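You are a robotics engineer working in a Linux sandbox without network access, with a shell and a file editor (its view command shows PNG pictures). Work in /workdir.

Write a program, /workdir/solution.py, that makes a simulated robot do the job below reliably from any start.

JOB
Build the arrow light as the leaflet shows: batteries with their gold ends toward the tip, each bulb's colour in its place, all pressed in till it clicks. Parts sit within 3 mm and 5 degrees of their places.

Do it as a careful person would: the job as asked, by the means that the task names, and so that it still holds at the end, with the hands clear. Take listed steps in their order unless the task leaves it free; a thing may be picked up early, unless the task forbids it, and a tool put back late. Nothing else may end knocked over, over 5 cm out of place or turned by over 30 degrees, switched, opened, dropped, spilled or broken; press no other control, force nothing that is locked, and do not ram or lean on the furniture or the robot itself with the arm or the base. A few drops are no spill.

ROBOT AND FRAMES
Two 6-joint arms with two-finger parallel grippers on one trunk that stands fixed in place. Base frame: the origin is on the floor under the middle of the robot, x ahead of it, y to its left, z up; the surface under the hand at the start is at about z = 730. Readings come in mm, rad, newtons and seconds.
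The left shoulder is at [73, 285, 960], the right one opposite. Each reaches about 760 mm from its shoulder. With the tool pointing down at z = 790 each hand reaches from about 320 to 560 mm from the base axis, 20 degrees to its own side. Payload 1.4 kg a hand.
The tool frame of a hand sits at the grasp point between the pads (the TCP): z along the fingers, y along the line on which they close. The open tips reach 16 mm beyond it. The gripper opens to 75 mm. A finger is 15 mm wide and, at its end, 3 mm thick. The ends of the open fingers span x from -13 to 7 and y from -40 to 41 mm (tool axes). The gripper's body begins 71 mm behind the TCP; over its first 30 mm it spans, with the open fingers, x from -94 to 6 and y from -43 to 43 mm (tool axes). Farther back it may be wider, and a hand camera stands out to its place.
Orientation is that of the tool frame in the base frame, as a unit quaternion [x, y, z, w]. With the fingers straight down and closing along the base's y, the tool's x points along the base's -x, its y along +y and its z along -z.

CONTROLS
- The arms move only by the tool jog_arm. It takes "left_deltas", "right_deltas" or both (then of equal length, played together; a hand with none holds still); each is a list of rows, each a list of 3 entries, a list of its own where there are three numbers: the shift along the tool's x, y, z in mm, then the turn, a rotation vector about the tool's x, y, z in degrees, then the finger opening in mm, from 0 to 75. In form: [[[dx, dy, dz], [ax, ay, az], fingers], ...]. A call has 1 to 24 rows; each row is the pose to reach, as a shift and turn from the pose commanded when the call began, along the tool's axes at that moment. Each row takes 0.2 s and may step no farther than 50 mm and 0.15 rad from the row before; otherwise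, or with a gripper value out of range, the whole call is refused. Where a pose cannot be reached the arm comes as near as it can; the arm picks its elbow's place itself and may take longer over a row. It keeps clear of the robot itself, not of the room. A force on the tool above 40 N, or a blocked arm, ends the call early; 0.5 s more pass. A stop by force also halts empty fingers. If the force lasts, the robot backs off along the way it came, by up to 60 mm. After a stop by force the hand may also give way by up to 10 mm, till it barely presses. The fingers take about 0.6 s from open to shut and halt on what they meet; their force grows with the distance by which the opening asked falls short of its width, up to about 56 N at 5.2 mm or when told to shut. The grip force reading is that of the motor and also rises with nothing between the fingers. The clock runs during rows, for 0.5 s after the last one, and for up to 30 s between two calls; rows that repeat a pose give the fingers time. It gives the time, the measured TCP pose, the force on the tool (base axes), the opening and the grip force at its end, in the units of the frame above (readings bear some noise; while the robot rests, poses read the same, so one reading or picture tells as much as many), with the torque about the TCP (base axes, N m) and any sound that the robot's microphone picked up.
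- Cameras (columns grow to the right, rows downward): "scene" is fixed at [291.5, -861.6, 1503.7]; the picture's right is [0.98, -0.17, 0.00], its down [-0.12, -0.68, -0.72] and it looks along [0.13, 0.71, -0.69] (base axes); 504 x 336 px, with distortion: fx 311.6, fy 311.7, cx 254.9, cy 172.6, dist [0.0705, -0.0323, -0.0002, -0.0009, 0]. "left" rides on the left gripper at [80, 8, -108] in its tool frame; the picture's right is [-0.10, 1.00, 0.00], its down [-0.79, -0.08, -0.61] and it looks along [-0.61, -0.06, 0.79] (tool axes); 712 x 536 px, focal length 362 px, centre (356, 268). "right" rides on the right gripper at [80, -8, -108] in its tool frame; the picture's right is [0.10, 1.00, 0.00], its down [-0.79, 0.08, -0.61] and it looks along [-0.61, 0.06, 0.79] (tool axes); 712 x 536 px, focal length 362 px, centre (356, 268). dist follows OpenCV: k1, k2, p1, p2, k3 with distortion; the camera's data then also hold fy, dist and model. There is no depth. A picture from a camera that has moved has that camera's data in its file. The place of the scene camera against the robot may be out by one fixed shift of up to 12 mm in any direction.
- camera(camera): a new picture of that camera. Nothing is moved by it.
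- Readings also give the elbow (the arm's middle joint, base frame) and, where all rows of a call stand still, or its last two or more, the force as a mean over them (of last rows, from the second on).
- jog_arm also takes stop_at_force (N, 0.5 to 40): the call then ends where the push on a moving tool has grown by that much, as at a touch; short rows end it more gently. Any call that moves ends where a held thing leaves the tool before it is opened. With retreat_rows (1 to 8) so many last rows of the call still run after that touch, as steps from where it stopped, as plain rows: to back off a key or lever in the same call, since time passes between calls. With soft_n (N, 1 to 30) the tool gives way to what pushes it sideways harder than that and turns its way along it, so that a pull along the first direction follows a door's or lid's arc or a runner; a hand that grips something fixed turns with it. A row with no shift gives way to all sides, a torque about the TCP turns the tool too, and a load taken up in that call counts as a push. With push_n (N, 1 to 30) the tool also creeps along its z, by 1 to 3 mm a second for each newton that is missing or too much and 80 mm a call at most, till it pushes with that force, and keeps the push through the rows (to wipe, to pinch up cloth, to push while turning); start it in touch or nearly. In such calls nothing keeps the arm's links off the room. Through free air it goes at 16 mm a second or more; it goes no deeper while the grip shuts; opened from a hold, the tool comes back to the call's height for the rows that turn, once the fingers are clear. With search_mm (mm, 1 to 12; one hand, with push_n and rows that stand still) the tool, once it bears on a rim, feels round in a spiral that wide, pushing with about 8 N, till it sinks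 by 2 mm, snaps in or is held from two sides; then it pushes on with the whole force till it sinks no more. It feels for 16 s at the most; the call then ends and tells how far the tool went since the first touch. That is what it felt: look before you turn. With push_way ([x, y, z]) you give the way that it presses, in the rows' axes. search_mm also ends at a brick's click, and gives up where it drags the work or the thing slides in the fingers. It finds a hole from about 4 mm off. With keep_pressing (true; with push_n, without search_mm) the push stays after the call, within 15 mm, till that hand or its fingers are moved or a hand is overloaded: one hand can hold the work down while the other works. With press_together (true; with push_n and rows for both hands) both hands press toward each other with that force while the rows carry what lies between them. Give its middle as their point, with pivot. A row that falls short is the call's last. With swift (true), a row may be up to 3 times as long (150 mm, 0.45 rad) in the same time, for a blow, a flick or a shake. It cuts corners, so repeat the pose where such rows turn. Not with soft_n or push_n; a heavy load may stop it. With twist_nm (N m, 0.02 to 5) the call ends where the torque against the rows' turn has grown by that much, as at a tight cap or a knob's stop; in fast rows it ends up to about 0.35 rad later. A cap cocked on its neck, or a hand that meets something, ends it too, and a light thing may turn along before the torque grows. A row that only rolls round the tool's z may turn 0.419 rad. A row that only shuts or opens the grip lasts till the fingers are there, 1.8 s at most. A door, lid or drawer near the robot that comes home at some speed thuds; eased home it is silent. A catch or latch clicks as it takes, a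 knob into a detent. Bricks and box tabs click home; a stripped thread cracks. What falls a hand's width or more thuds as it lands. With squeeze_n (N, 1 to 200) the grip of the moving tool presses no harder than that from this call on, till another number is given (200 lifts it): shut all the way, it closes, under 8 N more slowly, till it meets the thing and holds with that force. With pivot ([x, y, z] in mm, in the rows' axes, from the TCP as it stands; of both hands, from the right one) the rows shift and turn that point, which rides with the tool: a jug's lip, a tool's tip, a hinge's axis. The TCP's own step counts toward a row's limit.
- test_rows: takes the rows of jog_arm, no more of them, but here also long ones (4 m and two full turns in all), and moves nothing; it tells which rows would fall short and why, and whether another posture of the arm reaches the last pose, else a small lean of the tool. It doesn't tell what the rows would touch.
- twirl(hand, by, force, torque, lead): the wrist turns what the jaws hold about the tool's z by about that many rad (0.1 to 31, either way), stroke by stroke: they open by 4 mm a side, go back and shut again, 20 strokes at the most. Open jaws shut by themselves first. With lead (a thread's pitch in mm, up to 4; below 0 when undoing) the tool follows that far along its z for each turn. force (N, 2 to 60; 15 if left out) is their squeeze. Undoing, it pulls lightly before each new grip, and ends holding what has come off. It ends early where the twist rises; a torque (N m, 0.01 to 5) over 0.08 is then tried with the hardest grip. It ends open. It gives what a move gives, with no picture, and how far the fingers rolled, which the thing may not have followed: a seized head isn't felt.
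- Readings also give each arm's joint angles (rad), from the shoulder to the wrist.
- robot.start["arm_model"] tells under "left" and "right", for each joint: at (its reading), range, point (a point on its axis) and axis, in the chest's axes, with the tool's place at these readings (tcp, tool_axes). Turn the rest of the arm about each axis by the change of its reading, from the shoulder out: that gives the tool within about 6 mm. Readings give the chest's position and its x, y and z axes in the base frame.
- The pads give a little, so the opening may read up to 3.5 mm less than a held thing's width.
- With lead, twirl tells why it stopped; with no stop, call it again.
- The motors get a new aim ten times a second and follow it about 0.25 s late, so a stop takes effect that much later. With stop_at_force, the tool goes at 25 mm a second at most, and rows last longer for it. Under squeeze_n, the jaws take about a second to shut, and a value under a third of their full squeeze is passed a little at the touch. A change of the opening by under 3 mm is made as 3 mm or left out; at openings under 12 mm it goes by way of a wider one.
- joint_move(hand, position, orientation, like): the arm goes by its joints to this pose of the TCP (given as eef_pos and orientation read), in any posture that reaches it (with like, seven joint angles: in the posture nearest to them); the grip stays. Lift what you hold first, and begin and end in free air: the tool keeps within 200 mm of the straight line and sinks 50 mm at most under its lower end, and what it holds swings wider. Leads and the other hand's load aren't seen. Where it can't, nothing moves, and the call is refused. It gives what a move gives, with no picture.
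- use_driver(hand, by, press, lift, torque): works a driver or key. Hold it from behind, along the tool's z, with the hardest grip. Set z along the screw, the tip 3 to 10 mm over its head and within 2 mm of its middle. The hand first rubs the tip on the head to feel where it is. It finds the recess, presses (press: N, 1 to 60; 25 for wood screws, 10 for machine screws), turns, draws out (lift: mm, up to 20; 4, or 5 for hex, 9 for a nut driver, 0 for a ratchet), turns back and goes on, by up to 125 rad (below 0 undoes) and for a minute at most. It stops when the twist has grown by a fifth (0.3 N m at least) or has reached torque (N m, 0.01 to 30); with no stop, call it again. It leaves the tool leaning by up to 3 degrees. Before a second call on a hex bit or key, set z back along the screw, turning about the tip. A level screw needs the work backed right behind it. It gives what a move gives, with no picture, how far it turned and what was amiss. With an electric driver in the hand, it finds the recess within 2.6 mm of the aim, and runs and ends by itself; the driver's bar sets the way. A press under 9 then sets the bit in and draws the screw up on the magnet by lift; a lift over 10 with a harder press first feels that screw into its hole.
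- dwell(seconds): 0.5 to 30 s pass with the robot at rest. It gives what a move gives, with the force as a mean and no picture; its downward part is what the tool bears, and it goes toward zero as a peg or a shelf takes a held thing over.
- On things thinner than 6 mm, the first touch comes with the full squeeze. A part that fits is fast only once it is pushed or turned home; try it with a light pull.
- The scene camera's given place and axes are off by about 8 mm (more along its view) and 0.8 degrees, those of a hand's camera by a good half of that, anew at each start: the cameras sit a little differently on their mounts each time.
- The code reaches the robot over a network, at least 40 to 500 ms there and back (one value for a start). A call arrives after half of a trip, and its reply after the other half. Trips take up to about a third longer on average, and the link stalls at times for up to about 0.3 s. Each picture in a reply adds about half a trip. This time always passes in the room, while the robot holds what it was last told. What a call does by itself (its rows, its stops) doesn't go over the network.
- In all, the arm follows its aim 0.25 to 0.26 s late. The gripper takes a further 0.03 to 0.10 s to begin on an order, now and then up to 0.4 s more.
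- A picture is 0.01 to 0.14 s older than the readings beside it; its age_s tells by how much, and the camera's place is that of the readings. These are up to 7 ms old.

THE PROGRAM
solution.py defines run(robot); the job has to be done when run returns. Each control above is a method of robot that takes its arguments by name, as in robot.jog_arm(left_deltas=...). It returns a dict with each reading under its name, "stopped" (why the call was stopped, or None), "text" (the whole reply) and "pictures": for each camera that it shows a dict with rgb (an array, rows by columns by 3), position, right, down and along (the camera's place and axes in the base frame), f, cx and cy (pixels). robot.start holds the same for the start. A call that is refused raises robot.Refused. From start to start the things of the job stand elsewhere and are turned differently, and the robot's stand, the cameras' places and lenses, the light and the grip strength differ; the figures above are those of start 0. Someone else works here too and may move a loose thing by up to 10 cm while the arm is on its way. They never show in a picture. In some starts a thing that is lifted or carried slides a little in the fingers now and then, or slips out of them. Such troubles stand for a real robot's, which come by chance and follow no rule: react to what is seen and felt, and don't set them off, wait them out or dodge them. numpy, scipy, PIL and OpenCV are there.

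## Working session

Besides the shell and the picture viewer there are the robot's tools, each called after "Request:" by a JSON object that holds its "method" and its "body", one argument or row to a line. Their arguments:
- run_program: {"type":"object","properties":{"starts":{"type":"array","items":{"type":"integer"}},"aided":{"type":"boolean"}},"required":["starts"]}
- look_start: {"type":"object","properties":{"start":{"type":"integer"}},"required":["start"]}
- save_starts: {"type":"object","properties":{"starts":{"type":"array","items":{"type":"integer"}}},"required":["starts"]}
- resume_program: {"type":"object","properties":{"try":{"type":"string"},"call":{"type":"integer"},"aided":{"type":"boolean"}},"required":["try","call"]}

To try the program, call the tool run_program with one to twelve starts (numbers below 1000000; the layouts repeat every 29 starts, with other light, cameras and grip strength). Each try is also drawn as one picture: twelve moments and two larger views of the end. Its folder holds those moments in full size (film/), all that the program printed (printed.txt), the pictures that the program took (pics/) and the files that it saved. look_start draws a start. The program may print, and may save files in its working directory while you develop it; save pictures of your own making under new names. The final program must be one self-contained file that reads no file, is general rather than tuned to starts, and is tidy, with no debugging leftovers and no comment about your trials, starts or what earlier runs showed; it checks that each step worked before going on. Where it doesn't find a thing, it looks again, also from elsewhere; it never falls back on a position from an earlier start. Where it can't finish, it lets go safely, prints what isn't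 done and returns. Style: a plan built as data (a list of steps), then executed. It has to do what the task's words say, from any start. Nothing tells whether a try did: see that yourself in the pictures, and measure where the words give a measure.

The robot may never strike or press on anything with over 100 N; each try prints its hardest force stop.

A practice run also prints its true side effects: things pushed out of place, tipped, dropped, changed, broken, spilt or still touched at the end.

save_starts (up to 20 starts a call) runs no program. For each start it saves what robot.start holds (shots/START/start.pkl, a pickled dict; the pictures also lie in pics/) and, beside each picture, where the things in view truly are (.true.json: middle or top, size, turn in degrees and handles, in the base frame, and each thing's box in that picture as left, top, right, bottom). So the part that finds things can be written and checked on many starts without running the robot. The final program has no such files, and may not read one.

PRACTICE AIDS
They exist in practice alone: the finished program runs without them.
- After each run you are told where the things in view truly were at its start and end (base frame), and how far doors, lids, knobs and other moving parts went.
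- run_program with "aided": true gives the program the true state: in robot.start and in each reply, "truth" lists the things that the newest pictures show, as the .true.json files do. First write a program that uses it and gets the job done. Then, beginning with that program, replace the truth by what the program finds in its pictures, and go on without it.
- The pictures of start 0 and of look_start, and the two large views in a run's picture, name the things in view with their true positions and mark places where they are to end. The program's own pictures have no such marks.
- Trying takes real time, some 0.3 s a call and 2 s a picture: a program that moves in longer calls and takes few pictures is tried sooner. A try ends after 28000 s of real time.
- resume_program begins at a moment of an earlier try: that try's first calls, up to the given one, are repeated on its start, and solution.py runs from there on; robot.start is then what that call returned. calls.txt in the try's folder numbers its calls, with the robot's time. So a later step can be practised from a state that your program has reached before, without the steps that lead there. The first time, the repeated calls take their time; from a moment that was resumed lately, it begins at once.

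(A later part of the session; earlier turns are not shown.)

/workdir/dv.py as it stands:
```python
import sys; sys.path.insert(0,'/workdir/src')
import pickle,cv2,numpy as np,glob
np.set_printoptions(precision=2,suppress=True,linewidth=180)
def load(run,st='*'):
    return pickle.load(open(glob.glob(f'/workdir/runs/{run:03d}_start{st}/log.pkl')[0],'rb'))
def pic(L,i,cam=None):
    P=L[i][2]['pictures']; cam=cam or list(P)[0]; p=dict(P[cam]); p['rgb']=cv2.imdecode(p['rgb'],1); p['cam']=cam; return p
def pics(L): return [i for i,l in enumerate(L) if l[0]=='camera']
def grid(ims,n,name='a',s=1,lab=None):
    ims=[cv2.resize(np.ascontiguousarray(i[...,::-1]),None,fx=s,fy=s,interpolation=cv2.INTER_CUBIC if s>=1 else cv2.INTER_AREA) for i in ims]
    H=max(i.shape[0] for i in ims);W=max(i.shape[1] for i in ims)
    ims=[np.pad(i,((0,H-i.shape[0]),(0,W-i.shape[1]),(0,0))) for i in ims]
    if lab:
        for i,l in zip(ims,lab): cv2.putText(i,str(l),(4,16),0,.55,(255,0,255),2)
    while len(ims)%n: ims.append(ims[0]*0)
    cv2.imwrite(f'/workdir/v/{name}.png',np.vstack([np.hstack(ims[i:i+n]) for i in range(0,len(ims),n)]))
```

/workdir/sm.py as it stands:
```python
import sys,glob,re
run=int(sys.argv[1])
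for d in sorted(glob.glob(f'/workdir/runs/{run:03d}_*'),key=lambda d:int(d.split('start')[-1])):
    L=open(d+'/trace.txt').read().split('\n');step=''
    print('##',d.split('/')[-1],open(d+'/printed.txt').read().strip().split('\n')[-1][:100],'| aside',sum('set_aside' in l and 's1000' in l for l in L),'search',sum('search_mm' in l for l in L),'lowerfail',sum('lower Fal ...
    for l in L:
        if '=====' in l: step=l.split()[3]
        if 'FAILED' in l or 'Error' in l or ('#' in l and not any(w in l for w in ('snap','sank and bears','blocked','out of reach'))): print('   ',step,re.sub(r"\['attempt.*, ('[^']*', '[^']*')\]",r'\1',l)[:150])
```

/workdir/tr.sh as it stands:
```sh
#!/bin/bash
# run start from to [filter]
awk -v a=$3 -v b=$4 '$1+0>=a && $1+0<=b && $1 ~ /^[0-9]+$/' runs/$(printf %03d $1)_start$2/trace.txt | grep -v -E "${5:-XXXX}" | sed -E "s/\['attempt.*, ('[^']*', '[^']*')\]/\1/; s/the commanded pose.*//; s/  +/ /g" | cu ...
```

```bash
cd /workdir && cat src/parts.py src/see.py
```

```text
# ---------------------------------------------------------------- finding the loose parts

LEVELS = TABLE + np.array([0, BOARD_TOP, CASE_RIM + FACE_PLATE])


class Part:
    """A loose part. Bulbs, batteries and the knob have z along their axis, toward the globe's top,
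    the gold end and the lid; a bulb's origin is the middle of its globe.

    flat tells that it rests squarely on what is under it, snags how often it gave trouble."""

    def __init__(self, kind, T, score=0., snags=0):
        self.kind, self.T, self.score, self.snags, self.flat = kind, T, score, snags, False

    @property
    def place(self):
        return self.T[:3, 3]

    def overlaps(self, other):
        reach = {'face': 400, 'plaque': 60, 'battery': 13}.get(self.kind, 20) if self.kind == other.kind else 12
        return np.linalg.norm(self.place - other.place) < reach


def filled(mask, size):
    mask = cv2.morphologyEx(mask.astype(np.uint8), cv2.MORPH_CLOSE, cv2.getStructuringElement(cv2.MORPH_ELLIPSE, (size, size)))
    return cv2.drawContours(mask, cv2.findContours(mask, cv2.RETR_EXTERNAL, cv2.CHAIN_APPROX_SIMPLE)[0], -1, 1, -1)


def hulls_of(mask):
    return [cv2.convexHull(c) for c in cv2.findContours(filled(mask, 3), cv2.RETR_EXTERNAL, cv2.CHAIN_APPROX_SIMPLE)[0]]


def on_table(X):
    return 150 < X[0] < (780 if X[1] < -200 else 690) and abs(X[1]) < 730 and TABLE - 6 < X[2] < TABLE + 90


def spots(view, mask, radius, level):
    """The middles, at that level, of the patches that are about twice radius thick."""
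    depth, found = cv2.distanceTransform(np.pad(mask, 1), cv2.DIST_L2, 5)[1:-1, 1:-1], []
    rows, cols = np.nonzero((depth >= cv2.dilate(depth, np.ones((7, 7), np.uint8))) & (depth > 2.5))
    for i in np.argsort(-depth[rows, cols])[:150]:
        X = view.on_level([cols[i], rows[i]], level)
        away = apply(inv(view.camera), X)[2]
        size = depth[rows[i], cols[i]] * away / view.f / radius
        if on_table(X) and away < 560 and .55 < size < 1.7 and all(np.linalg.norm(X - Y) > 1.4 * radius for Y in found):
            found.append(X)
    return found


def share_of(view, mask, where):
    where = where & view.mask
    return mask[where].mean() if where.any() else 0.


def outward_shape(kind, T):
    """What shows of a part at T; a standing bulb's stem is inside something."""
    return GLOBES[kind] if kind in GLOBES and T[2, 2] > .95 else SHAPES[kind]


def judge(view, kind, T):
    """How much speaks for that part at T, and the share of its edges that the picture shows."""
    shape = outward_shape(kind, T)
    seen = evidence([(view, view.camera)], shape, T)[0]
    if len(seen) < 14:
        return -99., 0.
    score, share = (seen - .4).sum(), seen.mean()
    if kind in ROUND:
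        patch = shape.patch(view, inv(view.camera) @ T)
        if kind == 'battery':
            wanted = [(patch == 1, view.colour('gold') | view.colour('yellow'), .15), (patch == 2, view.colour('navy'), .4)]
        else:
            wanted = [(patch == 1, view.colour('dim' if kind == 'knob' else kind), .35)]
        for where, mask, least in wanted:
            if (where & view.mask).sum() > 25 and share_of(view, mask, where) < least:
                return -99., 0.
        if kind in COLOUR_CHANNEL:
            stem = (patch == 2) & view.mask
            score -= .25 * np.sqrt(stem.sum()) * share_of(view, view.colour('wood') | view.colour(kind), stem)
    return score, share


def best_guess(view, kind, guesses, doubt, keep=4):
    """The best of the guessed poses after fitting, as a Part, or None."""
    sights, best = [(view, view.camera)], None
    if len(guesses) > keep:
        guesses = sorted(guesses, key=lambda T: -(evidence(sights, outward_shape(kind, T), T, 4)[0] - .4).sum())[:keep]
    for T in guesses:
        T = fit(sights, outward_shape(kind, T), T, doubt(T), (7, 5, 4, 3, 2, 2))[0]
        score, share = judge(view, kind, T)
        if share > (.72 if kind == 'knob' else .45) and on_table(T[:3, 3]) and (best is None or score > best.score):
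            best = Part(kind, T, score)
    return best


def best_of(parts):
    return max(filter(None, parts), key=lambda part: part.score, default=None)


def lying_doubt(swing, tilt, shift, rise):
    return lambda T: outer_spread(T, [tilt, tilt, swing], [shift, shift, rise])


def rested(view, part, ground):
    """The part fitted again as resting squarely on what is under it, where that fits as well."""
    kind, axis = part.kind, part.T[:3, 2 if part.kind in ROUND else 0]
    if kind == 'face' or (kind in GLOBES and axis[2] > .95) or (kind == 'knob' and axis[2] < .8):
        return part
    best = None
    for level in LEVELS:
        T = pose(rz(heading(axis)) @ LYING[kind][:3, :3], view.on_level(view.sees(part.place), level + LYING[kind][2, 3]))
        under = ground.heights(apply(T, FEET[kind]))
        square = (np.abs(under[[0, 2]] - level) < 1).all()
        if abs(T[2, 3] - part.place[2]) < 12 and (square or (kind in GLOBES and abs(under[0, 0] - level) < 1)):
            again = best_guess(view, kind, [T if square else pose(part.T[:3, :3], T[:3, 3])], lying_doubt(8, .7 if square else 6, 5, 1.2))
            if again and again.score > .85 * part.score - 2:
                again.flat = square
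                best = best_of([best, again])
    return best or part


def find_bulbs(view, kind, wanted, ground):
    ball = Body([(lathe([(13.3 * np.sin(a), 13.3 * np.cos(a)) for a in np.linspace(.1, 3.04, 12)], 24), COLOUR_CHANNEL[kind], 1)])
    patches = cv2.drawContours(np.zeros(view.mask.shape, np.uint8), hulls_of(view.colour(kind)), -1, 1, -1)
    for X in filter(wanted, spots(view, patches, 13, TABLE + 22)):
        X = fit([(view, view.camera)], ball, pose(p=X), spread(.1, [12, 12, 9]), (12, 12, 8, 6, 4, 4))[0][:3, 3]
        levels = [view.on_level(view.sees(X), level + 13) for level in LEVELS]
        at = [Y for Y in levels if ground.heights(Y)[2] > Y[2] - 14][-1]
        found = [best_guess(view, kind, [pose(rz(a) @ ry(t), at) for a in range(0, 360, 12) for t in (75, 94)], lying_doubt(15, 6, 6, 2), 6)]
        for top in (HOLDER_TOP, SOCKET_TOP):
            at = view.on_level(view.sees(X), TABLE + top + 18)
            if ground.heights(at)[0] > TABLE + top - 2 and (standing := best_guess(view, kind, [pose(p=at)], lying_doubt(1, 1, 5, 1.5))):
                standing.flat = True
                standing.score *= 1.25
                found.append(standing)
        yield best_of(found)


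def find_batteries(view, wanted):
    navy, done = filled(view.colour('navy'), 5), set()
    labels = cv2.connectedComponents(navy)[1]
    for X in filter(wanted, spots(view, navy, 7, TABLE + 13)):
        rows, cols = np.nonzero(labels == labels[tuple(np.round(view.sees(X)).astype(int)[::-1])])
        near = view.on_level(np.c_[cols, rows], TABLE + 13)
        middle = near[np.linalg.norm(near - X, axis=1) < 40].mean(0)
        if tuple(middle.round()) not in done:
            done.add(tuple(middle.round()))
            anchors = [view.on_level(view.sees(middle), TABLE + z) for z in (8, 17, 28)] + [X]
            guesses = [nudge(pose(rz(a) @ ry(t), at), [0, 0, 0, 0, 0, 7.5]) for at in anchors for a in range(0, 360, 12) for t in (75, 90, 105)]
            yield best_guess(view, 'battery', guesses, lying_doubt(12, 6, 8, 4), 8)


def find_plaque(view, wanted, bulbs):
    text = view.without([(SHAPES['red'].blocks, part.T) for part in bulbs if part.kind == 'red']).colour('pink')
    rows, cols = np.nonzero(text & (cv2.blur(view.colour('white') * np.float32(1), (15, 15)) > .08))
    points = view.on_level(np.c_[cols, rows], TABLE + 20)[:, :2]
    points = points[(points[:, 0] > 150) & (points[:, 0] < 830) & (np.abs(points[:, 1]) < 760)]
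    cells = np.zeros((180, 400), np.uint8)
    index = tuple(((points - [130, -800]) // 4).astype(int).T)
    cells[index] = 1
    count, labels = cv2.connectedComponents(cv2.dilate(cells, np.ones((3, 3), np.uint8)))
    for k in range(1, count):
        letters = points[labels[index] == k]
        if len(letters) < 40 or not wanted(np.r_[letters.mean(0), TABLE]):
            continue
        way = np.linalg.eigh(np.cov(letters.T))[1][:, 1]
        along = (letters - letters.mean(0)) @ way
        length = np.ptp(along)
        if 28 < length < 100:
            middle = view.sees([*(letters.mean(0) + way * (along.max() + along.min()) / 2), TABLE + 20])
            slides = [0] if length > 62 else np.arange(-1, 1.01, .25) * (72 - length) / 2
            guesses = [nudge(pose(rz(heading(way) + a) @ rx(t), view.on_level(middle, TABLE + z)), [0, 0, 0, s, 0, -7])
                       for a in (0, 180) for t in (-18, 0, 18) for z in (14, 19, 24, 32, 56) for s in slides]
            yield best_guess(view, 'plaque', guesses, lying_doubt(5, 8, 6, 4), 8)


def find_knob(view, wanted):
    for hull in hulls_of(view.colour('dark')) + hulls_of(view.colour('dim')):
        middle, sides, _ = cv2.minAreaRect(hull)
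        X = view.on_level(middle, TABLE + 17)
        narrow, wide = np.sort(sides) * apply(inv(view.camera), X)[2] / view.f
        if 14 < narrow and wide < 42 and on_table(X) and view.distance(X) < 560 and wanted(X):
            levels = [view.on_level(middle, level + 10) for level in LEVELS]
            yield best_of(best_guess(view, 'knob', [pose(R, at) for R in turns for at in levels], lying_doubt(15, 2, 6, 2))
                          for turns in ([np.eye(3)], rz(np.arange(0, 360, 20)) @ ry(90)))


def find_face(view):
    for z in (TABLE + 21, TABLE + 3, TABLE + 40):
        for T, share, hits, _ in outline_fits(view, LARGE['face'], z, lying_doubt(10, 4, 30, 10)):
            if share > .7 and hits > 120:
                return Part('face', T, hits * share)
    return None


def find_parts(view, kinds, ground, wanted=lambda X: True):
    """The parts of these kinds that the view shows at the wanted places, the plainest first."""
    parts = [part for kind in COLOUR_CHANNEL if kind in kinds for part in find_bulbs(view, kind, wanted, ground) if part]
    parts += find_plaque(view, wanted, list(parts)) if 'plaque' in kinds else []
    parts += find_batteries(view, wanted) if 'battery' in kinds else []
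    parts += find_knob(view, wanted) if 'knob' in kinds else []
    parts += [find_face(view)] if 'face' in kinds else []
    return distinct(rested(view, part, ground) for part in distinct(part for part in parts if part and part.score > 3))


def distinct(parts):
    kept = []
    for part in sorted(parts, key=lambda p: -p.score):
        if not any(part.overlaps(other) for other in kept):
            kept.append(part)
    return kept


def refit(view, part, ground):
    """Corrects the part's pose from a closer view; tells whether the view shows it."""
    if part.kind == 'face':
        T, share, hits, _ = settle(view, SHAPES['face'], part.T, lying_doubt(3, 1, 5, 3)(part.T))
        best = Part('face', T, hits * share) if share > .68 and hits > 70 else None
    else:
        guesses = [pose(part.T[:3, :3], part.place + [x, y, 0]) for x, y in itertools.product((0, -4, 4), repeat=2)]
        best = best_guess(view, part.kind, guesses, lying_doubt(6, .7, 4, 1.5) if part.flat else lying_doubt(6, 4, 4, 3), 9)
    if best is None:
        best = best_of(find_parts(view, [part.kind], ground, lambda X: np.linalg.norm(X - part.place) < 60))
        part.flat = bool(best and best.flat)
    if best:
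        part.T = best.T
    return best is not None


def is_at(view, kind, T):
    """Whether the view shows a part of that kind at T."""
    best = best_guess(view, kind, [T], lying_doubt(2, 1, 2, 1.5))
    return bool(best) and np.linalg.norm(best.place - T[:3, 3]) < 4


def in_hand(view, kind, G):
    """The pose in the tool of a part that was held as G, from a view in the tool's frame."""
    def attempt(guess, turns, shift):
        T, share, hits, _ = fit([(view, view.camera)], SHAPES[kind], guess, outer_spread(guess, turns, [shift, .7, shift]),
                                (10, 8, 6, 5, 4, 3, 2, 2))
        return share * (hits > 20), T

    swing = 8 if kind in GLOBES or kind == 'knob' else 2
    best = attempt(G, [swing, 3, swing], 1.5)
    for tilt, x, z in itertools.product((0, -14, 14), (0, -5, 5), (0, 5)):
        if best[0] > .7:
            break
        share, T = attempt(pose(ry(tilt) @ G[:3, :3], G[:3, 3] + [x, 0, z]), [swing, 7, swing], 3)
        best = (share, T) if share > best[0] + .1 else best
    return best[1] if best[0] > .45 else G
# ---------------------------------------------------------------- finding the large things

LARGE = {  # shape, height of its underside, outline, height and colours of that outline
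    'case': (case_shape(), TABLE, ARROW, CASE_RIM, ('dim', 'dark')),
    'face': (SHAPES['face'], TABLE + 21, ARROW, FACE_RIM, ('teal',)),
    'board': (board_shape(), TABLE, oblong((0, 0), 145, 110), BOARD_TOP, ('wood',))}
CLOSED = closed_shape()
GRID = np.stack(np.meshgrid(np.arange(110, 860, 5.), np.arange(-860, 860, 5.), indexing='ij'), -1)


def table_colour(pictures):
    """The commonest plain, light colour in the upper part of the pictures."""
    px = np.vstack([p['rgb'][:300:6, ::6].reshape(-1, 3) for p in pictures]).astype(float) + 1
    px = px[(px[:, 2] > .97 * px[:, 0]) & (px[:, 2] < 1.35 * px[:, 0]) & (px[:, 2] < 1.3 * px[:, 1])]
    return np.median(px[px[:, 1] > .6 * np.percentile(px[:, 1], 80)], axis=0)


def from_above(view, image, z):
    """The image laid on the level z over GRID; zero where it shows nothing."""
    X = apply(inv(view.camera), np.dstack([GRID, np.full(GRID.shape[:2], z)]))
    px = np.where((X[..., 2:] > 60) & (X[..., 2:] < 750), view.pixels(X), -9).astype(np.float32)
    return cv2.remap((image * view.mask).astype(np.float32), px[..., 0], px[..., 1], cv2.INTER_LINEAR)


def bare_table(views):
    """Over GRID: how far it is to the nearest place that the views do not show as bare table."""
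    votes = sum(from_above(view, view.colour('table') - .4, TABLE) for view in views)
    bare = cv2.morphologyEx((votes > 0).astype(np.uint8), cv2.MORPH_CLOSE, np.ones((3, 3), np.uint8))
    return 5 * cv2.distanceTransform(np.pad(bare, 1), cv2.DIST_L2, 5)[1:-1, 1:-1]


def outline_matches(view, outline, z, colour):
    """The turns and places at which the outline best covers that colour."""
    same, other = from_above(view, view.colour(colour), z), from_above(view, ~view.colour(colour), z)
    if same.sum() < 300:
        return []
    i, j = np.nonzero(cv2.blur(same, (15, 15)) > min(.3, cv2.blur(same, (15, 15)).max() / 2))
    crop = np.s_[max(i.min() - 20, 0):i.max() + 20, max(j.min() - 20, 0):j.max() + 20]
    found = []
    for yaw in range(0, 360, 6):
        inside = np.zeros((81, 81), np.float32)
        corners = outline @ rz(yaw)[:2, :2].T / 5 + 40
        cv2.fillPoly(inside, [np.round(corners[:, ::-1] * 16).astype(np.int32)], 1, shift=4)
        around = cv2.dilate(inside, np.ones((9, 9), np.uint8)) - inside
        score = sum(cv2.filter2D(image[crop], -1, kernel / inside.sum(), borderType=cv2.BORDER_CONSTANT)
                    for image, kernel in ((same, inside - 1.5 * around), (other, -.4 * inside)))
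        found.append((score.max(), yaw, GRID[crop][np.unravel_index(score.argmax(), score.shape)]))
    best = []
    for score, yaw, at in sorted(found, key=lambda f: -f[0]):
        if score > .2 and all(abs((yaw - b[0] + 180) % 360 - 180) > 25 for b in best):
            best.append((yaw, at))
    return best[:3]


def coarse(view, colour):
    """The view with nothing but that colour's patches, their holes filled."""
    patches = cv2.morphologyEx(view.colour(colour).astype(np.uint8), cv2.MORPH_CLOSE, np.ones((5, 5), np.uint8))
    cv2.drawContours(patches, cv2.findContours(patches, cv2.RETR_EXTERNAL, cv2.CHAIN_APPROX_SIMPLE)[0], -1, 1, -1)
    plain = copy.copy(view)
    plain.im = cv2.GaussianBlur(np.dstack([patches * np.float32(170)] * 3), (0, 0), 1.5)
    plain.mask = cv2.erode(view.mask.astype(np.uint8), np.ones((13, 13), np.uint8)) > 0
    return plain


def shifted_guesses(view, shape, T):
    """The few places within 16 mm of T at which the view best bears out the thing's edges."""
    P, normal, signed, channel = shape.samples(view, inv(view.camera) @ T)
    if len(P) < 20:
        return []
    guesses, scores = pose(p=combinations(range(-16, 17, 4), range(-16, 17, 4), [0]).T) @ T, []
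    reach = max(3, round(2.4 * view.f / view.distance(T[:3, 3])))
    for guess in guesses:
        strength = view.edges(view.sees(apply(guess, P)), normal, signed, channel, reach)[1]
        scores.append(np.minimum(strength / 14, 1).sum())
    return guesses[np.argsort(scores)[-3:]]


def settle(view, shape, T, doubt, enough=.85):
    """Fits a large thing near T, also from shifted guesses if it does not fit well at once."""
    def attempt(guess):
        return fit([(view, view.camera)], shape, guess, doubt, (8, 6, 5, 4, 3, 3, 2, 2))

    best = attempt(T)
    if best[1] < enough:
        best = max([best] + [attempt(guess) for guess in shifted_guesses(view, shape, T)], key=lambda f: f[1])
    for shift in 3.5 * np.vstack([np.eye(3), -np.eye(3)]):
        if .25 < best[1] < enough:
            best = max(best, attempt(nudge(best[0], np.r_[0, 0, 0, shift])), key=lambda f: f[1])
    return best


def outline_fits(view, large, z, doubt):
    """Fits of a large thing at about the height z, wherever its outline matches; doubt gives the doubt about a guess."""
    shape, _, outline, height, colours = large
    for colour in colours:
        for yaw, at in outline_matches(view, outline, z + .7 * height, colour):
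            T = pose(rz(yaw), [*at, z])
            for seen, model, reaches in ((coarse(view, colour), Slab(outline, height), (30, 30, 20, 20, 12, 8, 5, 5)),
                                         (view, shape, (14, 14, 10, 10))):
                yield settle(view, shape, fit([(seen, view.camera)], model, T, doubt(T), reaches)[0], doubt(T))


class Sight:
    """Keeps the calibration and the places of the large things up to date from the hands' pictures."""

    def __init__(self):
        self.cal, self.white, self.large, self.closed = Calibration(), {}, dict(LARGE), False

    def close(self, closed):
        """Notes whether the case has the face on."""
        self.closed, self.large['case'] = closed, (CLOSED, TABLE, ARROW, CASE_RIM + FACE_RIM, ('teal',)) if closed else LARGE['case']

    def learn_fingers(self, hand, shots):
        """Finds the camera's place on the hand from where it sees the fingertips."""
        pictures = [shot[0] for shot in shots]
        self.white[hand] = table_colour(pictures)
        view = View(dict(pictures[0], rgb=np.percentile([p['rgb'] for p in pictures], 80, axis=0)), self.white[hand])
        fingers = finger_shape(np.median([shot[2] for shot in shots]))
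        fits = [fit([(view, np.eye(4))], fingers, inv(nudge(MOUNT[hand], np.r_[0, 0, 0, x, y, 0])), spread(.2, 6),
                    (10, 10, 7, 5, 3, 3, 2, 2)) for x, y in itertools.product((-5, 0, 5), repeat=2)]
        T, share, _, told = max(fits, key=lambda f: f[2])
        if share > .7:
            self.cal.learn(lambda x: inv(self.cal.mount(hand, x)), hand, None, T, told)
        return share > .7

    def view(self, hand, shot):
        picture, q, width = shot
        self.cal.travel(hand, q)
        view = View(picture, self.white[hand])
        view.hand, view.q, view.found = hand, q, set()
        view.mask = finger_mask(view, self.cal.mount(hand), width, 4)
        self.aim(view)
        return view

    def aim(self, view):
        view.camera = self.cal.camera(view.hand, view.q)
        view.tool = view.camera @ inv(self.cal.mount(view.hand))

    def accept(self, view, name, found, least=70):
        T, share, hits, told = found
        if share < .68 or hits < least:
            return False
        model, seen = self.cal.sighting(view.hand, view.q, name), inv(view.camera) @ T
        if name not in self.cal.height or not self.cal.learn(model, view.hand, name, seen, told, 30):
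            if hits < 130:
                return False
            before = copy.deepcopy(self.cal.__dict__)
            self.cal.place(name, pose(T[:3, :3], [*T[:2, 3], self.large[name][1]]))
            if not self.cal.learn(model, view.hand, name, seen, told, 30):
                self.cal.__dict__ = before
                return False
        view.found.add(name)
        self.aim(view)
        return True

    def track(self, view, name, least=70):
        """Follows a large thing by at least so many edge samples; where it is not, searches the view for it."""
        shape, z = self.large[name][:2]
        if name in self.cal.height:
            T = self.cal.thing(name)
            if len(shape.samples(view, inv(view.camera) @ T)[0]) < 1.3 * least:
                return False
            if self.accept(view, name, settle(view, shape, T, self.cal.doubt(view.hand, view.q, T, 2, 4)), least):
                return True
        fits = outline_fits(view, self.large[name], z, lambda T: self.cal.doubt(view.hand, view.q, T, 10, 30))
        return any(self.accept(view, name, found) for found in fits)

    def survey(self, hand, shots, names):
        """Learns from a round of pictures; gives them as views."""
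        self.learn_fingers(hand, shots)
        views = [self.view(hand, shot) for shot in shots]
        for _ in range(2):
            for view in views:
                self.cal.travel(hand, view.q)
                self.aim(view)
                for name in names:
                    self.track(view, name)
        return views
```

```bash
cd /workdir && python3 sm.py 29; ./tr.sh 29 12 0 2000 'reach|look ' | sed -n 1,140p
```

```text
## 029_start0 clicked 0 clock 550.2 cpu 40 | aside 2 search 1 lowerfail 0 noclick 0 findcase 1
    1   78   189    # STOP stopped in row 4 (right hand): the held thing left the tool; the commanded pose is now the measured one
    1   78   189 FAILED stopped in row 4 (right hand): the held thing left the tool; the commanded pose is now the measured one 'bring:1800', 'travel:879'
    1  118   291 FAILED the battery at the tail is not in its place 'press_home:2119', 'confirm:2096'
    1  134   325 FAILED nowhere to lay the battery 'new:2243', 'set_aside:1989'
    1  142   343 FAILED no way to take the battery 'fetch:2003', 'pick_up:1962'
    1  153   366 FAILED the battery cannot go in as it is held 'put_in:2068', 'line_up:2029'
    1  176   414 FAILED the battery cannot go in as it is held 'put_in:2068', 'line_up:2029'
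    1  191   448 FAILED the fingers did not get down round the battery 'new:2243', 'close_on:1747'
    1  195   456 FAILED no way to take the battery 'fetch:2003', 'pick_up:1962'
    1  207   481 FAILED nowhere to lay the battery 'new:2243', 'set_aside:1989'
    1  226   525 FAILED nowhere to lay the battery 'new:2243', 'set_aside:1989'
## 029_start7 clicked 0 clock 203.6 cpu 24 | aside 0 search 0 lowerfail 0 noclick 0 findcase 2
    1   77   160 FAILED no way to take the battery 'fetch:2003', 'pick_up:1962'
    1   80   163 FAILED no way to take the battery 'fetch:2003', 'pick_up:1962'
    1   83   167 FAILED no way to take the battery 'fetch:2003', 'pick_up:1962'
    1   86   171 FAILED no way to take the battery 'fetch:2003', 'pick_up:1962'
    1   89   174 FAILED no way to take the battery 'fetch:2003', 'pick_up:1962'
    1   92   178 FAILED no way to take the battery 'fetch:2003', 'pick_up:1962'
    1   95   182 FAILED no way to take the battery 'fetch:2003', 'pick_up:1962'
    1   98   185 FAILED no way to take the battery 'fetch:2003', 'pick_up:1962'
    1  101   189 FAILED no way to take the battery 'fetch:2003', 'pick_up:1962'
    1  104   192 FAILED no way to take the battery 'fetch:2003', 'pick_up:1962'
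## 029_start10 clicked 2 clock 1398.7 cpu 129 | aside 4 search 8 lowerfail 6 noclick 0 findcase 2
    1  123   228 FAILED the battery cannot go in as it is held 'put_in:2068', 'line_up:2029'
    1  165   294    # STOP stopped in row 4 (right hand): the held thing left the tool; the commanded pose is now the measured one
    1  165   294 FAILED stopped in row 4 (right hand): the held thing left the tool; the commanded pose is now the measured one 'press_home:2130', 'move:836
    2  173   305 FAILED no way to take the battery 'fetch:2003', 'pick_up:1962'
    4  317   644 FAILED the knob does not go in ['attempt:2142', 'put_in:2076']
    4  337   682    # STOP stopped in row 9 (left hand): the held thing left the tool; the commanded pose is now the measured one
    4  337   682 FAILED stopped in row 9 (left hand): the held thing left the tool; the commanded pose is now the measured one 'close_on:1754', 'move:836'
    4  494   871 FAILED the knob is not where it was 'fetch:2003', 'pick_up:1955'
    4  504   886 FAILED the knob is not where it was 'fetch:2003', 'pick_up:1955'
    4  699  1142 FAILED no knob is to be seen 'fetch:2001', 'find:1723'
    4  885  1387 FAILED no knob is to be seen 'fetch:2001', 'find:1723'
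## 029_start12 clicked 0 clock 379.4 cpu 28 | aside 0 search 1 lowerfail 0 noclick 3 findcase 2
    2  145   296 FAILED nowhere to lay the battery 'new:2243', 'set_aside:1989'
    2  162   328 FAILED nowhere to lay the battery 'new:2243', 'set_aside:1989'
    2  170   342 FAILED no way to take the battery 'fetch:2003', 'pick_up:1962'
    2  173   347 FAILED no way to take the battery 'fetch:2003', 'pick_up:1962'
    2  176   350 FAILED no way to take the battery 'fetch:2003', 'pick_up:1962'
    2  179   354 FAILED no way to take the battery 'fetch:2003', 'pick_up:1962'
    2  182   357 FAILED no way to take the battery 'fetch:2003', 'pick_up:1962'
    2  185   361 FAILED no way to take the battery 'fetch:2003', 'pick_up:1962'
    2  188   364 FAILED no way to take the battery 'fetch:2003', 'pick_up:1962'
    2  191   367 FAILED no way to take the battery 'fetch:2003', 'pick_up:1962'
## 029_start17 clicked 9 clock 1070.2 cpu 45 | aside 3 search 7 lowerfail 4 noclick 0 findcase 2
    8  405   769 FAILED nowhere to lay the red 'new:2243', 'set_aside:1989'
    9  507   948    # STOP stopped in row 3 (right hand): the force on the tool passed its limit at 40 N (the readings are from after the stop); the command
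    10  515   958 FAILED no way to take the yellow 'fetch:2003', 'pick_up:1962'
    11  556  1034 FAILED no way to take the yellow 'fetch:2003', 'pick_up:1962'
    11  559  1036 FAILED no way to take the yellow 'fetch:2003', 'pick_up:1962'
    11  562  1039 FAILED no way to take the yellow 'fetch:2003', 'pick_up:1962'
    11  565  1041 FAILED no way to take the yellow 'fetch:2003', 'pick_up:1962'
    11  568  1044 FAILED no way to take the yellow 'fetch:2003', 'pick_up:1962'
    11  571  1046 FAILED no way to take the yellow 'fetch:2003', 'pick_up:1962'
    11  574  1049 FAILED no way to take the yellow 'fetch:2003', 'pick_up:1962'
    11  577  1051 FAILED no way to take the yellow 'fetch:2003', 'pick_up:1962'
    11  580  1054 FAILED no way to take the yellow 'fetch:2003', 'pick_up:1962'
    11  583  1057 FAILED no way to take the yellow 'fetch:2003', 'pick_up:1962'
## 029_start23 clicked 1 clock 1420.4 cpu 181 | aside 3 search 15 lowerfail 11 noclick 6 findcase 31
    1   90   172 FAILED nowhere to lay the battery 'new:2243', 'set_aside:1989'
    1  106   197 FAILED nowhere to lay the battery 'new:2243', 'set_aside:1989'
    1  125   227 FAILED nowhere to lay the battery 'new:2243', 'set_aside:1989'
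    1  201   410    # STOP stopped in row 3 (right hand): the force on the tool passed its limit at 40 N (the readings are from after the stop); the command
    1  217   430    # STOP stopped in row 4 (right hand): the held thing left the tool; the commanded pose is now the measured one
    5  531  1030 FAILED the plaque does not go in ['attempt:2142', 'put_in:2076']
    5  582  1128 FAILED the case is not to be seen 'new:2243', 'press_home:2116'
    5  600  1163 FAILED the case is not to be seen 'new:2243', 'press_home:2116'
    5  618  1198 FAILED the case is not to be seen 'new:2243', 'press_home:2116'
    5  636  1233 FAILED the case is not to be seen 'new:2243', 'press_home:2116'
    5  654  1268 FAILED the case is not to be seen 'new:2243', 'press_home:2116'
    5  672  1304 FAILED the case is not to be seen 'new:2243', 'press_home:2116'
    5  690  1338 FAILED the case is not to be seen 'new:2243', 'press_home:2116'
    5  708  1373 FAILED the case is not to be seen 'new:2243', 'press_home:2116'
    5  726  1408 FAILED the case is not to be seen 'new:2243', 'press_home:2116'
 0 0 ======== 0 case cpu 1
 40 79 survey {'face': '(491.8,406.8,-94.1)', 'case': '(500.2,80.9,-89.8)', 'board': '(510.8,-245.1,-89.8)'}
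 40 79 find_case 
 43 96 move_case (500.3,80.7,-89.8) -> (325.0,0.0,72.0)
 50 112 close_on left case [500.3 80.7 730. ] ax[0.0, -1.0, 0.0] flat=False s0 err[ 0.3 -0.3 0. ] dyaw0.2 tool [539.5 93.1 757.8] lean5 roll0 yaw90 cost 3.4 hold (-14.5, 39.25
 52 117 height_over 1.2 F[-0.1 0.2 0.5]
 54 122 close_on width 31.3 G [13.2 39.2 27.5] z[-0.09, -0.0, -1.0] x[1.0, 0.0, -0.09]
 64 148 find_case 
 67 152 ======== 1 battery at the tail cpu 18
 76 171 inspect battery [ 534.9 -326. 746. ] ax[0.83, -0.55, 0.0] flat=True s42 err[ 0.9 0. -0. ]
 79 178 close_on right battery [ 535.9 -326.6 745.7] ax[0.83, -0.55, -0.0] flat=True s42 err[ 1.9 -0.6 -0.3] tool [ 533.3 -324.9 757.9] lean5 roll0 yaw-34 cost 3.2 hold (0, 0,
 85 188 height_over 1.6 F[-0.3 0.5 0.3]
 87 193 close_on width 13.0 G [-1.1 -0. 13.9] z[-1.0, -0.0, 0.1] x[0.1, -0.01, 1.0]
 88 193 feel w13.0 [ 0.4 0.2 14.2] z[-0.99, -0.0, 0.17] x[0.17, -0.01, 0.99] err[ 2. -0.4 -0.4]
 92 202 feel w13.0 [ 0.2 0.5 14.9] z[-0.98, 0.01, 0.17] x[0.17, -0.01, 0.98] err[ 0.4 0.1 -2.1]
 92 202 lower [292.7 -91.7 771.7] lean10 roll0 yaw71
 94 207 height_over 8.3 F[0.2 0. 6.8]
 94 207 push (9,) {'search_mm': 5}
 95 212 # STOP stopped in row 3 (right hand): it sank and bears again, or is held from two sides; 
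 95 212 height_over -1.9 F[-0.3 0.5 2.8]
 96 213 height_over -2.5 F[-0.7 0.1 0.1]
 96 213 lower True h-2.5 off[ 1.7 -0.3]
 98 217 press_home hard False
 101 221 shows True err[-0.2 -0.4 -7. ]
 104 227 height_over 3.8 F[-0.4 -0.7 6. ]
 105 228 height_over 4.8 F[ 0.9 -0.4 11.6]
 106 230 height_over 5.9 F[ 1.3 -0.4 17.8]
 107 231 height_over 7.1 F[ 0.7 0.6 23.5]
 109 235 press_home clicked False
 109 235 press_home hard True
 112 238 shows True err[ 1.1 -0.5 -6. ]
 115 244 height_over 5.4 F[-0.5 0.5 5.8]
 116 245 height_over 7.1 F[ 0.7 -1. 13.6]
 116 245 height_over 7.1 F[ 0.7 -1. 13.6]
 118 249 press_home clicked False
 118 249 press_home hard True
 121 252 shows True err[ 1. -0.6 -6. ]
 124 258 height_over 3.7 F[ 0.5 -0.4 6.4]
 125 259 height_over 4.7 F[ 0.8 0.1 12. ]
 126 261 height_over 6.1 F[ 0.9 0. 17.5]
 127 262 height_over 7.3 F[ 0.8 0.3 23.3]
 127 262 height_over 7.3 F[ 0.8 0.3 23.3]
 129 266 press_home clicked False
 132 270 shows True err[ 0.7 -0.9 -6. ]
 132 270 ======== 2 battery in the middle cpu 20
 136 279 inspect battery [ 632.8 -222.5 744.9] ax[-0.94, 0.1, 0.31] flat=False s29 err[ 3.8 -0.5 0.9]
 139 285 close_on right battery [ 626.2 -222.1 748.1] ax[-0.95, 0.06, 0.31] flat=False s29 err[-2.8 -0.1 4.1] tool [ 620. -222.8 755.5] lean28 roll0 yaw6 cost 3.2 hold (0, 0, 
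 142 291 height_over 3.2 F[-2. -0.4 4.4]
 144 296 close_on width 13.0 G [-1.4 -0. 11.5] z[0.69, 0.0, -0.72] x[0.72, 0.05, 0.69]
 145 296 feel w13.0 [-1.2 -0.5 11.6] z[0.71, -0.01, -0.7] x[0.7, 0.05, 0.71] err[-2.8 0.5 6.3]
 145 296 set_aside 
 145 296 FAILED nowhere to lay the battery 'new:2243', 'set_aside:1989'
 145 296 recover held True width 13.0
 146 299 set_aside 
 146 299 drop_it 
 146 299 push (3,) {}
 153 310 inspect battery [ 631.8 -215.2 749.2] ax[-0.91, -0.27, 0.31] flat=False s34 err[-1.2 0.8 6.2]
 156 316 close_on right battery [ 630.3 -214.8 747.5] ax[-0.91, -0.32, 0.27] flat=False s34 err[-2.7 1.2 4.5] tool [ 623.7 -217.1 756.2] lean28 roll0 yaw20 cost 2.2 hold (0, 0
 159 323 height_over 3.2 F[ 0.6 -1.1 5.5]
 161 328 close_on width 13.0 G [-0.1 -0. 11. ] z[0.72, 0.0, -0.7] x[0.7, 0.01, 0.72]
 162 328 feel w13.0 [-0. -0.4 11.4] z[0.72, -0.0, -0.69] x[0.69, 0.01, 0.72] err[-1.4 -2.6 5.3]
 162 328 set_aside 
 162 328 FAILED nowhere to lay the battery 'new:2243', 'set_aside:1989'
 162 328 recover held True width 13.0
 163 330 set_aside 
 163 330 drop_it 
 163 330 push (3,) {}
 170 342 inspect battery [ 651.1 -242.2 736.4] ax[-0.63, -0.78, 0.0] flat=True s26 err[ 5.1 -3.2 -0.6]
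 170 342 FAILED no way to take the battery 'fetch:2003', 'pick_up:1962'
 170 342 recover held False width 20.9
 173 347 inspect battery [ 648.1 -239.2 736.8] ax[-0.62, -0.78, 0.0] flat=True s33 err[ 2.1 -0.2 -0.2]
 173 347 FAILED no way to take the battery 'fetch:2003', 'pick_up:1962'
 173 347 recover held False width 20.9
 176 350 inspect battery [ 648.9 -237.5 736.5] ax[-0.63, -0.78, 0.0] flat=True s31 err[ 2.9 1.5 -0.5]
 176 350 FAILED no way to take the battery 'fetch:2003', 'pick_up:1962'
 176 350 recover held False width 20.9
 179 354 inspect battery [ 648.7 -237.8 736.4] ax[-0.63, -0.78, 0.0] flat=True s32 err[ 2.7 1.2 -0.6]
 179 354 FAILED no way to take the battery 'fetch:2003', 'pick_up:1962'
 179 354 recover held False width 20.9
 182 357 inspect battery [ 648.7 -238.2 736. ] ax[-0.63, -0.78, 0.0] flat=True s30 err[ 2.7 0.8 -1. ]
 182 357 FAILED no way to take the battery 'fetch:2003', 'pick_up:1962'
 182 357 recover held False width 20.9
 185 361 inspect battery [ 648.7 -238. 736.3] ax[-0.62, -0.78, 0.0] flat=True s30 err[ 2.7 1. -0.7]
 185 361 FAILED no way to take the battery 'fetch:2003', 'pick_up:1962'
 185 361 recover held False width 20.9
 188 364 inspect battery [ 648.7 -237.9 736.4] ax[-0.62, -0.78, 0.0] flat=True s30 err[ 2.7 1.1 -0.6]
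 188 364 FAILED no way to take the battery 'fetch:2003', 'pick_up:1962'
 188 364 recover held False width 20.9
 191 367 inspect battery [ 648.6 -237.9 736.5] ax[-0.63, -0.78, 0.0] flat=True s30 err[ 2.6 1.1 -0.5]
 191 367 FAILED no way to take the battery 'fetch:2003', 'pick_up:1962'
 191 367 recover held False width 20.9
```

```bash
cd /workdir && cat an.py; ls runs/029_start12 runs/029_start12/pics | head -80; cat src/cal.py
```

```text
exec(open('solution.py').read())
import sys,glob,json
from dv import grid
def folder(run,st): return glob.glob(f'/workdir/runs/{run:03d}_start{st}')[0]
import functools
@functools.cache
def logs(run,st): return pickle.load(open(folder(run,st)+'/log.pkl','rb'))
def getview(run,st,d):
    f=picfile(run,st,d['n']);p=json.load(open(f[:-3]+'json'));p['rgb']=cv2.imread(f)[...,::-1]
    v=View(p,d['white']);v.hand,v.q,v.camera,v.tool=d['hand'],d['q'],d['camera'],d['tool'];v.mask=finger_mask(v,d['mount'],d['width'],4);v.found=set();v.d=d;return v
def viewat(run,st,n): return getview(run,st,[d for d in logs(run,st)[1] if d['n']==n][0])
def u8(v): return np.clip(v.im,0,255).astype(np.uint8)
def crop(v,X,half=28,size=300,*shapes):
    c=v.sees(X);s=size/2/(half*v.f/apply(inv(v.camera),X)[2]);M=np.array([[s,0,size/2-s*c[0]],[0,s,size/2-s*c[1]]])
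    im=cv2.warpAffine(u8(v),M,(size,size),flags=cv2.INTER_CUBIC)
    for shape,T in shapes:
        for p in v.sees(apply(T,shape.samples(v,inv(v.camera)@T)[0])): cv2.circle(im,tuple(np.round(M@[*p,1]).astype(int).tolist()),1,(0,255,0),-1)
    return im
def over(v,*shapes):
    im=u8(v).copy()
    for shape,T in shapes:
        for p in v.sees(apply(T,shape.samples(v,inv(v.camera)@T)[0])): cv2.circle(im,tuple(np.round(p).astype(int).tolist()),1,(0,255,0),-1)
    return im
def calls(run,st,a,b,h):
    for n,name,k,r in logs(run,st)[0]:
        if a<=n<=b and h+'_eef_pos' in r: print(n,name,len(k.get(h+'_deltas',[])),r['clock'],ft(pose(Rot.from_quat(r[h+'_orientation']).as_matrix(),r[h+'_eef_pos'])),'F',r[h+'_ft_force'],'w',r[h+'_gripper_width'],r['stopped'] or '',r.get('heard') or '')
def state(run,st,i): return restore(folder(run,st)+f'/c{i}.pkl',None)
def picfile(run,st,n):
    F=sorted((f for f in glob.glob(folder(run,st)+'/pics/*.png') if '/000_' not in f),key=lambda f:int(f.split('/')[-1].split('_')[0]));N=[l[0] for l in logs(run,st)[0] if l[1]=='camera']
    return F[N.index(n)+max(0,len(F)-len(N))]
runs/029_start12:
c0.pkl
c1.pkl
c2.pkl
calls.txt
film
film.png
log.pkl
pics
printed.txt
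solution.py
trace.txt

runs/029_start12/pics:
000_left.json
000_left.png
000_right.json
000_right.png
000_scene.json
000_scene.png
008_left.json
008_left.png
012_left.json
012_left.png
017_left.json
017_left.png
021_left.json
021_left.png
030_right.json
030_right.png
034_right.json
034_right.png
038_right.json
038_right.png
042_right.json
042_right.png
047_right.json
047_right.png
051_right.json
051_right.png
055_right.json
055_right.png
064_left.json
064_left.png
086_left.json
086_left.png
097_right.json
097_right.png
101_right.json
101_right.png
111_right.json
111_right.png
116_right.json
116_right.png
126_right.json
126_right.png
139_right.json
139_right.png
149_right.json
149_right.png
161_right.json
161_right.png
165_right.json
165_right.png
169_right.json
169_right.png
176_right.json
176_right.png
184_right.json
184_right.png
188_right.json
188_right.png
194_right.json
194_right.png
203_right.json
203_right.png
206_right.json
206_right.png
210_right.json
210_right.png
# ---------------------------------------------------------------- self-calibration

TABLE = 730.
MOUNT = {'left': pose(rotm(np.radians([-28.45, -31.35, 91.75])), [79.4, 7.9, -108.2]),
         'right': pose(rotm(np.radians([-30.56, -27.71, 81.07])), [79.7, -7.9, -106.8])}
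FINGER_BACK = [(6.3, 15.5), (-4.5, 15.5), (-9.9, 10), (-14.3, 5), (-18.3, 0), (-23.5, -8), (-28.5, -18), (-31.8, -28), (-36, -40)]
FINGER_THICK = [(2.85, 14), (4.4, 5), (6.1, -5), (7.5, -12), (10.6, -20), (13.9, -28), (17.5, -36)]


def finger_shape(opening):
    shape = Shape()
    for s in (-1, 1):
        y = s * opening / 2
        for a, b in zip(FINGER_BACK[:6], FINGER_BACK[1:]):
            shape.line((a[0], y, a[1]), (b[0], y, b[1]), (0, -s, 0), GREY, 1.5)
        for a, b in zip(FINGER_THICK[:5], FINGER_THICK[1:]):
            shape.line((6.3, y + s * a[0], a[1]), (6.3, y + s * b[0], b[1]), (0, s, 0), GREY, 1.5)
        shape.line((6.3, y + s * .6, 15.1), (6.3, y + s * 2.2, 15.1), (0, 0, 1), GREY, .4)
    return shape


def finger_mask(view, mount, opening, margin):
    """True where the picture is free of the gripper."""
    mask = np.ones(view.mask.shape, np.uint8)
    polygons = [[(8, y, -60) for y in (-75, 75)] + [(8, y, -104) for y in (75, -75)]]
    for s in (-1, 1):
        y = s * opening / 2
        outer = [(6.3, y + s * t, z) for t, z in [(2.5, 15.5)] + FINGER_THICK + [(26, -50), (30, -62)]]
        polygons.append(outer + [(-45, y, -62)] + [(x, y, z) for x, z in FINGER_BACK[::-1]])
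        polygons.append(outer + [(6.3, y, -62), (6.3, y, 15.5)])
    for polygon in polygons:
        cv2.fillPoly(mask, [np.round(view.pixels(apply(inv(mount), polygon))).astype(np.int32)], 0)
    mask[470:] = 0
    return cv2.erode(mask, cv2.getStructuringElement(cv2.MORPH_ELLIPSE, (2 * margin + 1,) * 2)) > 0


class Calibration:
    """A Kalman filter over each arm's errors and the places of the large flat things.

    An arm has fixed joint offsets, a slack that renews itself as the arm travels, an error of its camera's
    mount, a shift and a tilt of its base, and errors of its links' lengths. A thing has a turn and a place."""

    SLACK = np.radians([.28, .21, .28, .42, .35, .35])
    ARM, SIZE = 25, 59

    def __init__(self):
        self.at = {'left': 0, 'right': 25, 'case': 50, 'face': 53, 'board': 56}
        usual = [np.r_[0, .01, np.zeros(19), .005 * s, -.016, -1, -1.7] for s in SIDE.values()]
        spreads = np.r_[np.radians([.6, .6, .6, 3.2, 1.5, 2.5]), self.SLACK, np.radians([.35] * 3), 3.5, 3.5, 6, 2.5, 2, 2, .006, .008, 2.5, 2]
        self.x, self.P = np.r_[usual[0], usual[1], np.zeros(9)], np.diag(np.r_[spreads, spreads, np.ones(9)] ** 2)
        self.ahead = {hand: np.array([400, 300 * s, 800.]) for hand, s in SIDE.items()}
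        self.lever = {hand: fk(hand, ik(hand, pose(down(), self.ahead[hand])), True)[1][:3] for hand in SIDE}
        self.height, self.last = {}, {}

    def errors(self, hand, x=None):
        return (self.x if x is None else x)[self.at[hand]:self.at[hand] + self.ARM]

    def offset(self, hand, x=None):
        return self.errors(hand, x)[:6] + self.errors(hand, x)[6:12]

    def base(self, hand, x=None):
        """The readings are about right in place for a hand straight ahead, whatever the offsets and the tilt."""
        errors = self.errors(hand, x)
        return pinned(rotm([*errors[21:23], 0]), self.ahead[hand], self.ahead[hand] + errors[18:21] - self.lever[hand] @ errors[:6])

    def mount(self, hand, x=None):
        return nudge(MOUNT[hand], self.errors(hand, x)[12:18])

    def tool(self, hand, q, x=None):
        return self.base(hand, x) @ fk(hand, q + self.offset(hand, x), stretch=self.errors(hand, x)[23:])

    def joints(self, hand, T):
        """The joint readings that put the tool at T."""
        return ik(hand, inv(self.base(hand)) @ T, self.errors(hand)[23:]) - self.offset(hand)

    def camera(self, hand, q, x=None):
        return self.tool(hand, q, x) @ self.mount(hand, x)

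    def thing(self, name, x=None):
        x, i = self.x if x is None else x, self.at[name]
        return pose(rotm([0, 0, x[i]]), [x[i + 1], x[i + 2], self.height[name]])

    def place(self, name, T, turn=10., shift=30.):
        """Starts a thing's estimate anew."""
        s = slice(self.at[name], self.at[name] + 3)
        self.height[name] = T[2, 3]
        self.x[s] = np.arctan2(T[1, 0], T[0, 0]), T[0, 3], T[1, 3]
        self.P[s], self.P[:, s] = 0, 0
        self.P[s, s] = np.diag([np.radians(turn), shift, shift]) ** 2

    def loosen(self, name, turn, shift):
        """Allows that the thing was nudged."""
        s = slice(self.at[name], self.at[name] + 3)
        self.P[s, s] += np.diag([np.radians(turn), shift, shift]) ** 2

    def travel(self, hand, q):
        s = slice(self.at[hand] + 6, self.at[hand] + 12)
        keep = .95 * np.exp(-np.linalg.norm(q - self.last.get(hand, q)) / .7)
        self.last[hand] = q
        self.x[s] *= keep
        self.P[s] *= keep
        self.P[:, s] *= keep
        self.P[s, s] += np.diag(self.SLACK ** 2) * (1 - keep ** 2)

    def linear(self, model, hand, name, x):
        T, J = model(x), np.zeros((6, self.SIZE))
        used = list(range(self.at[hand], self.at[hand] + self.ARM)) + (list(range(self.at[name], self.at[name] + 3)) if name else [])
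        for i in used:
            J[:, i] = gap(T, model(x + 1e-5 * np.eye(self.SIZE)[i])) / 1e-5
        return T, J

    def learn(self, model, hand, name, seen, told, gate=np.inf):
        """Takes in that model(x) was seen as seen, with the inverse covariance told."""
        noise = np.linalg.inv(told + spread(30, 200)) * 4 + np.linalg.inv(spread(.03, .1))
        x = self.x
        for _ in range(3):
            T, J = self.linear(model, hand, name, x)
            miss = gap(T, seen) + J @ (x - self.x)
            S = J @ self.P @ J.T + noise
            gain = np.linalg.solve(S, J @ self.P).T
            x = self.x + gain @ miss
        surprise = miss @ np.linalg.solve(S, miss)
        if surprise > gate:
            return False
        self.x, self.P = x, self.P - gain @ S @ gain.T
        self.P = (self.P + self.P.T) / 2
        return True

    def sighting(self, hand, q, name):
        return lambda x: inv(self.camera(hand, q, x)) @ self.thing(name, x)

    def doubt(self, hand, q, T, turn, shift):
        """The inverse covariance with which a camera expects a thing that lies flat somewhere near T."""
        J = self.linear(lambda x: inv(self.camera(hand, q, x)) @ T, hand, None, self.x)[1]
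        return np.linalg.inv(J @ self.P @ J.T + np.linalg.inv(spread([.1, .1, turn], [shift, shift, .3])))
```

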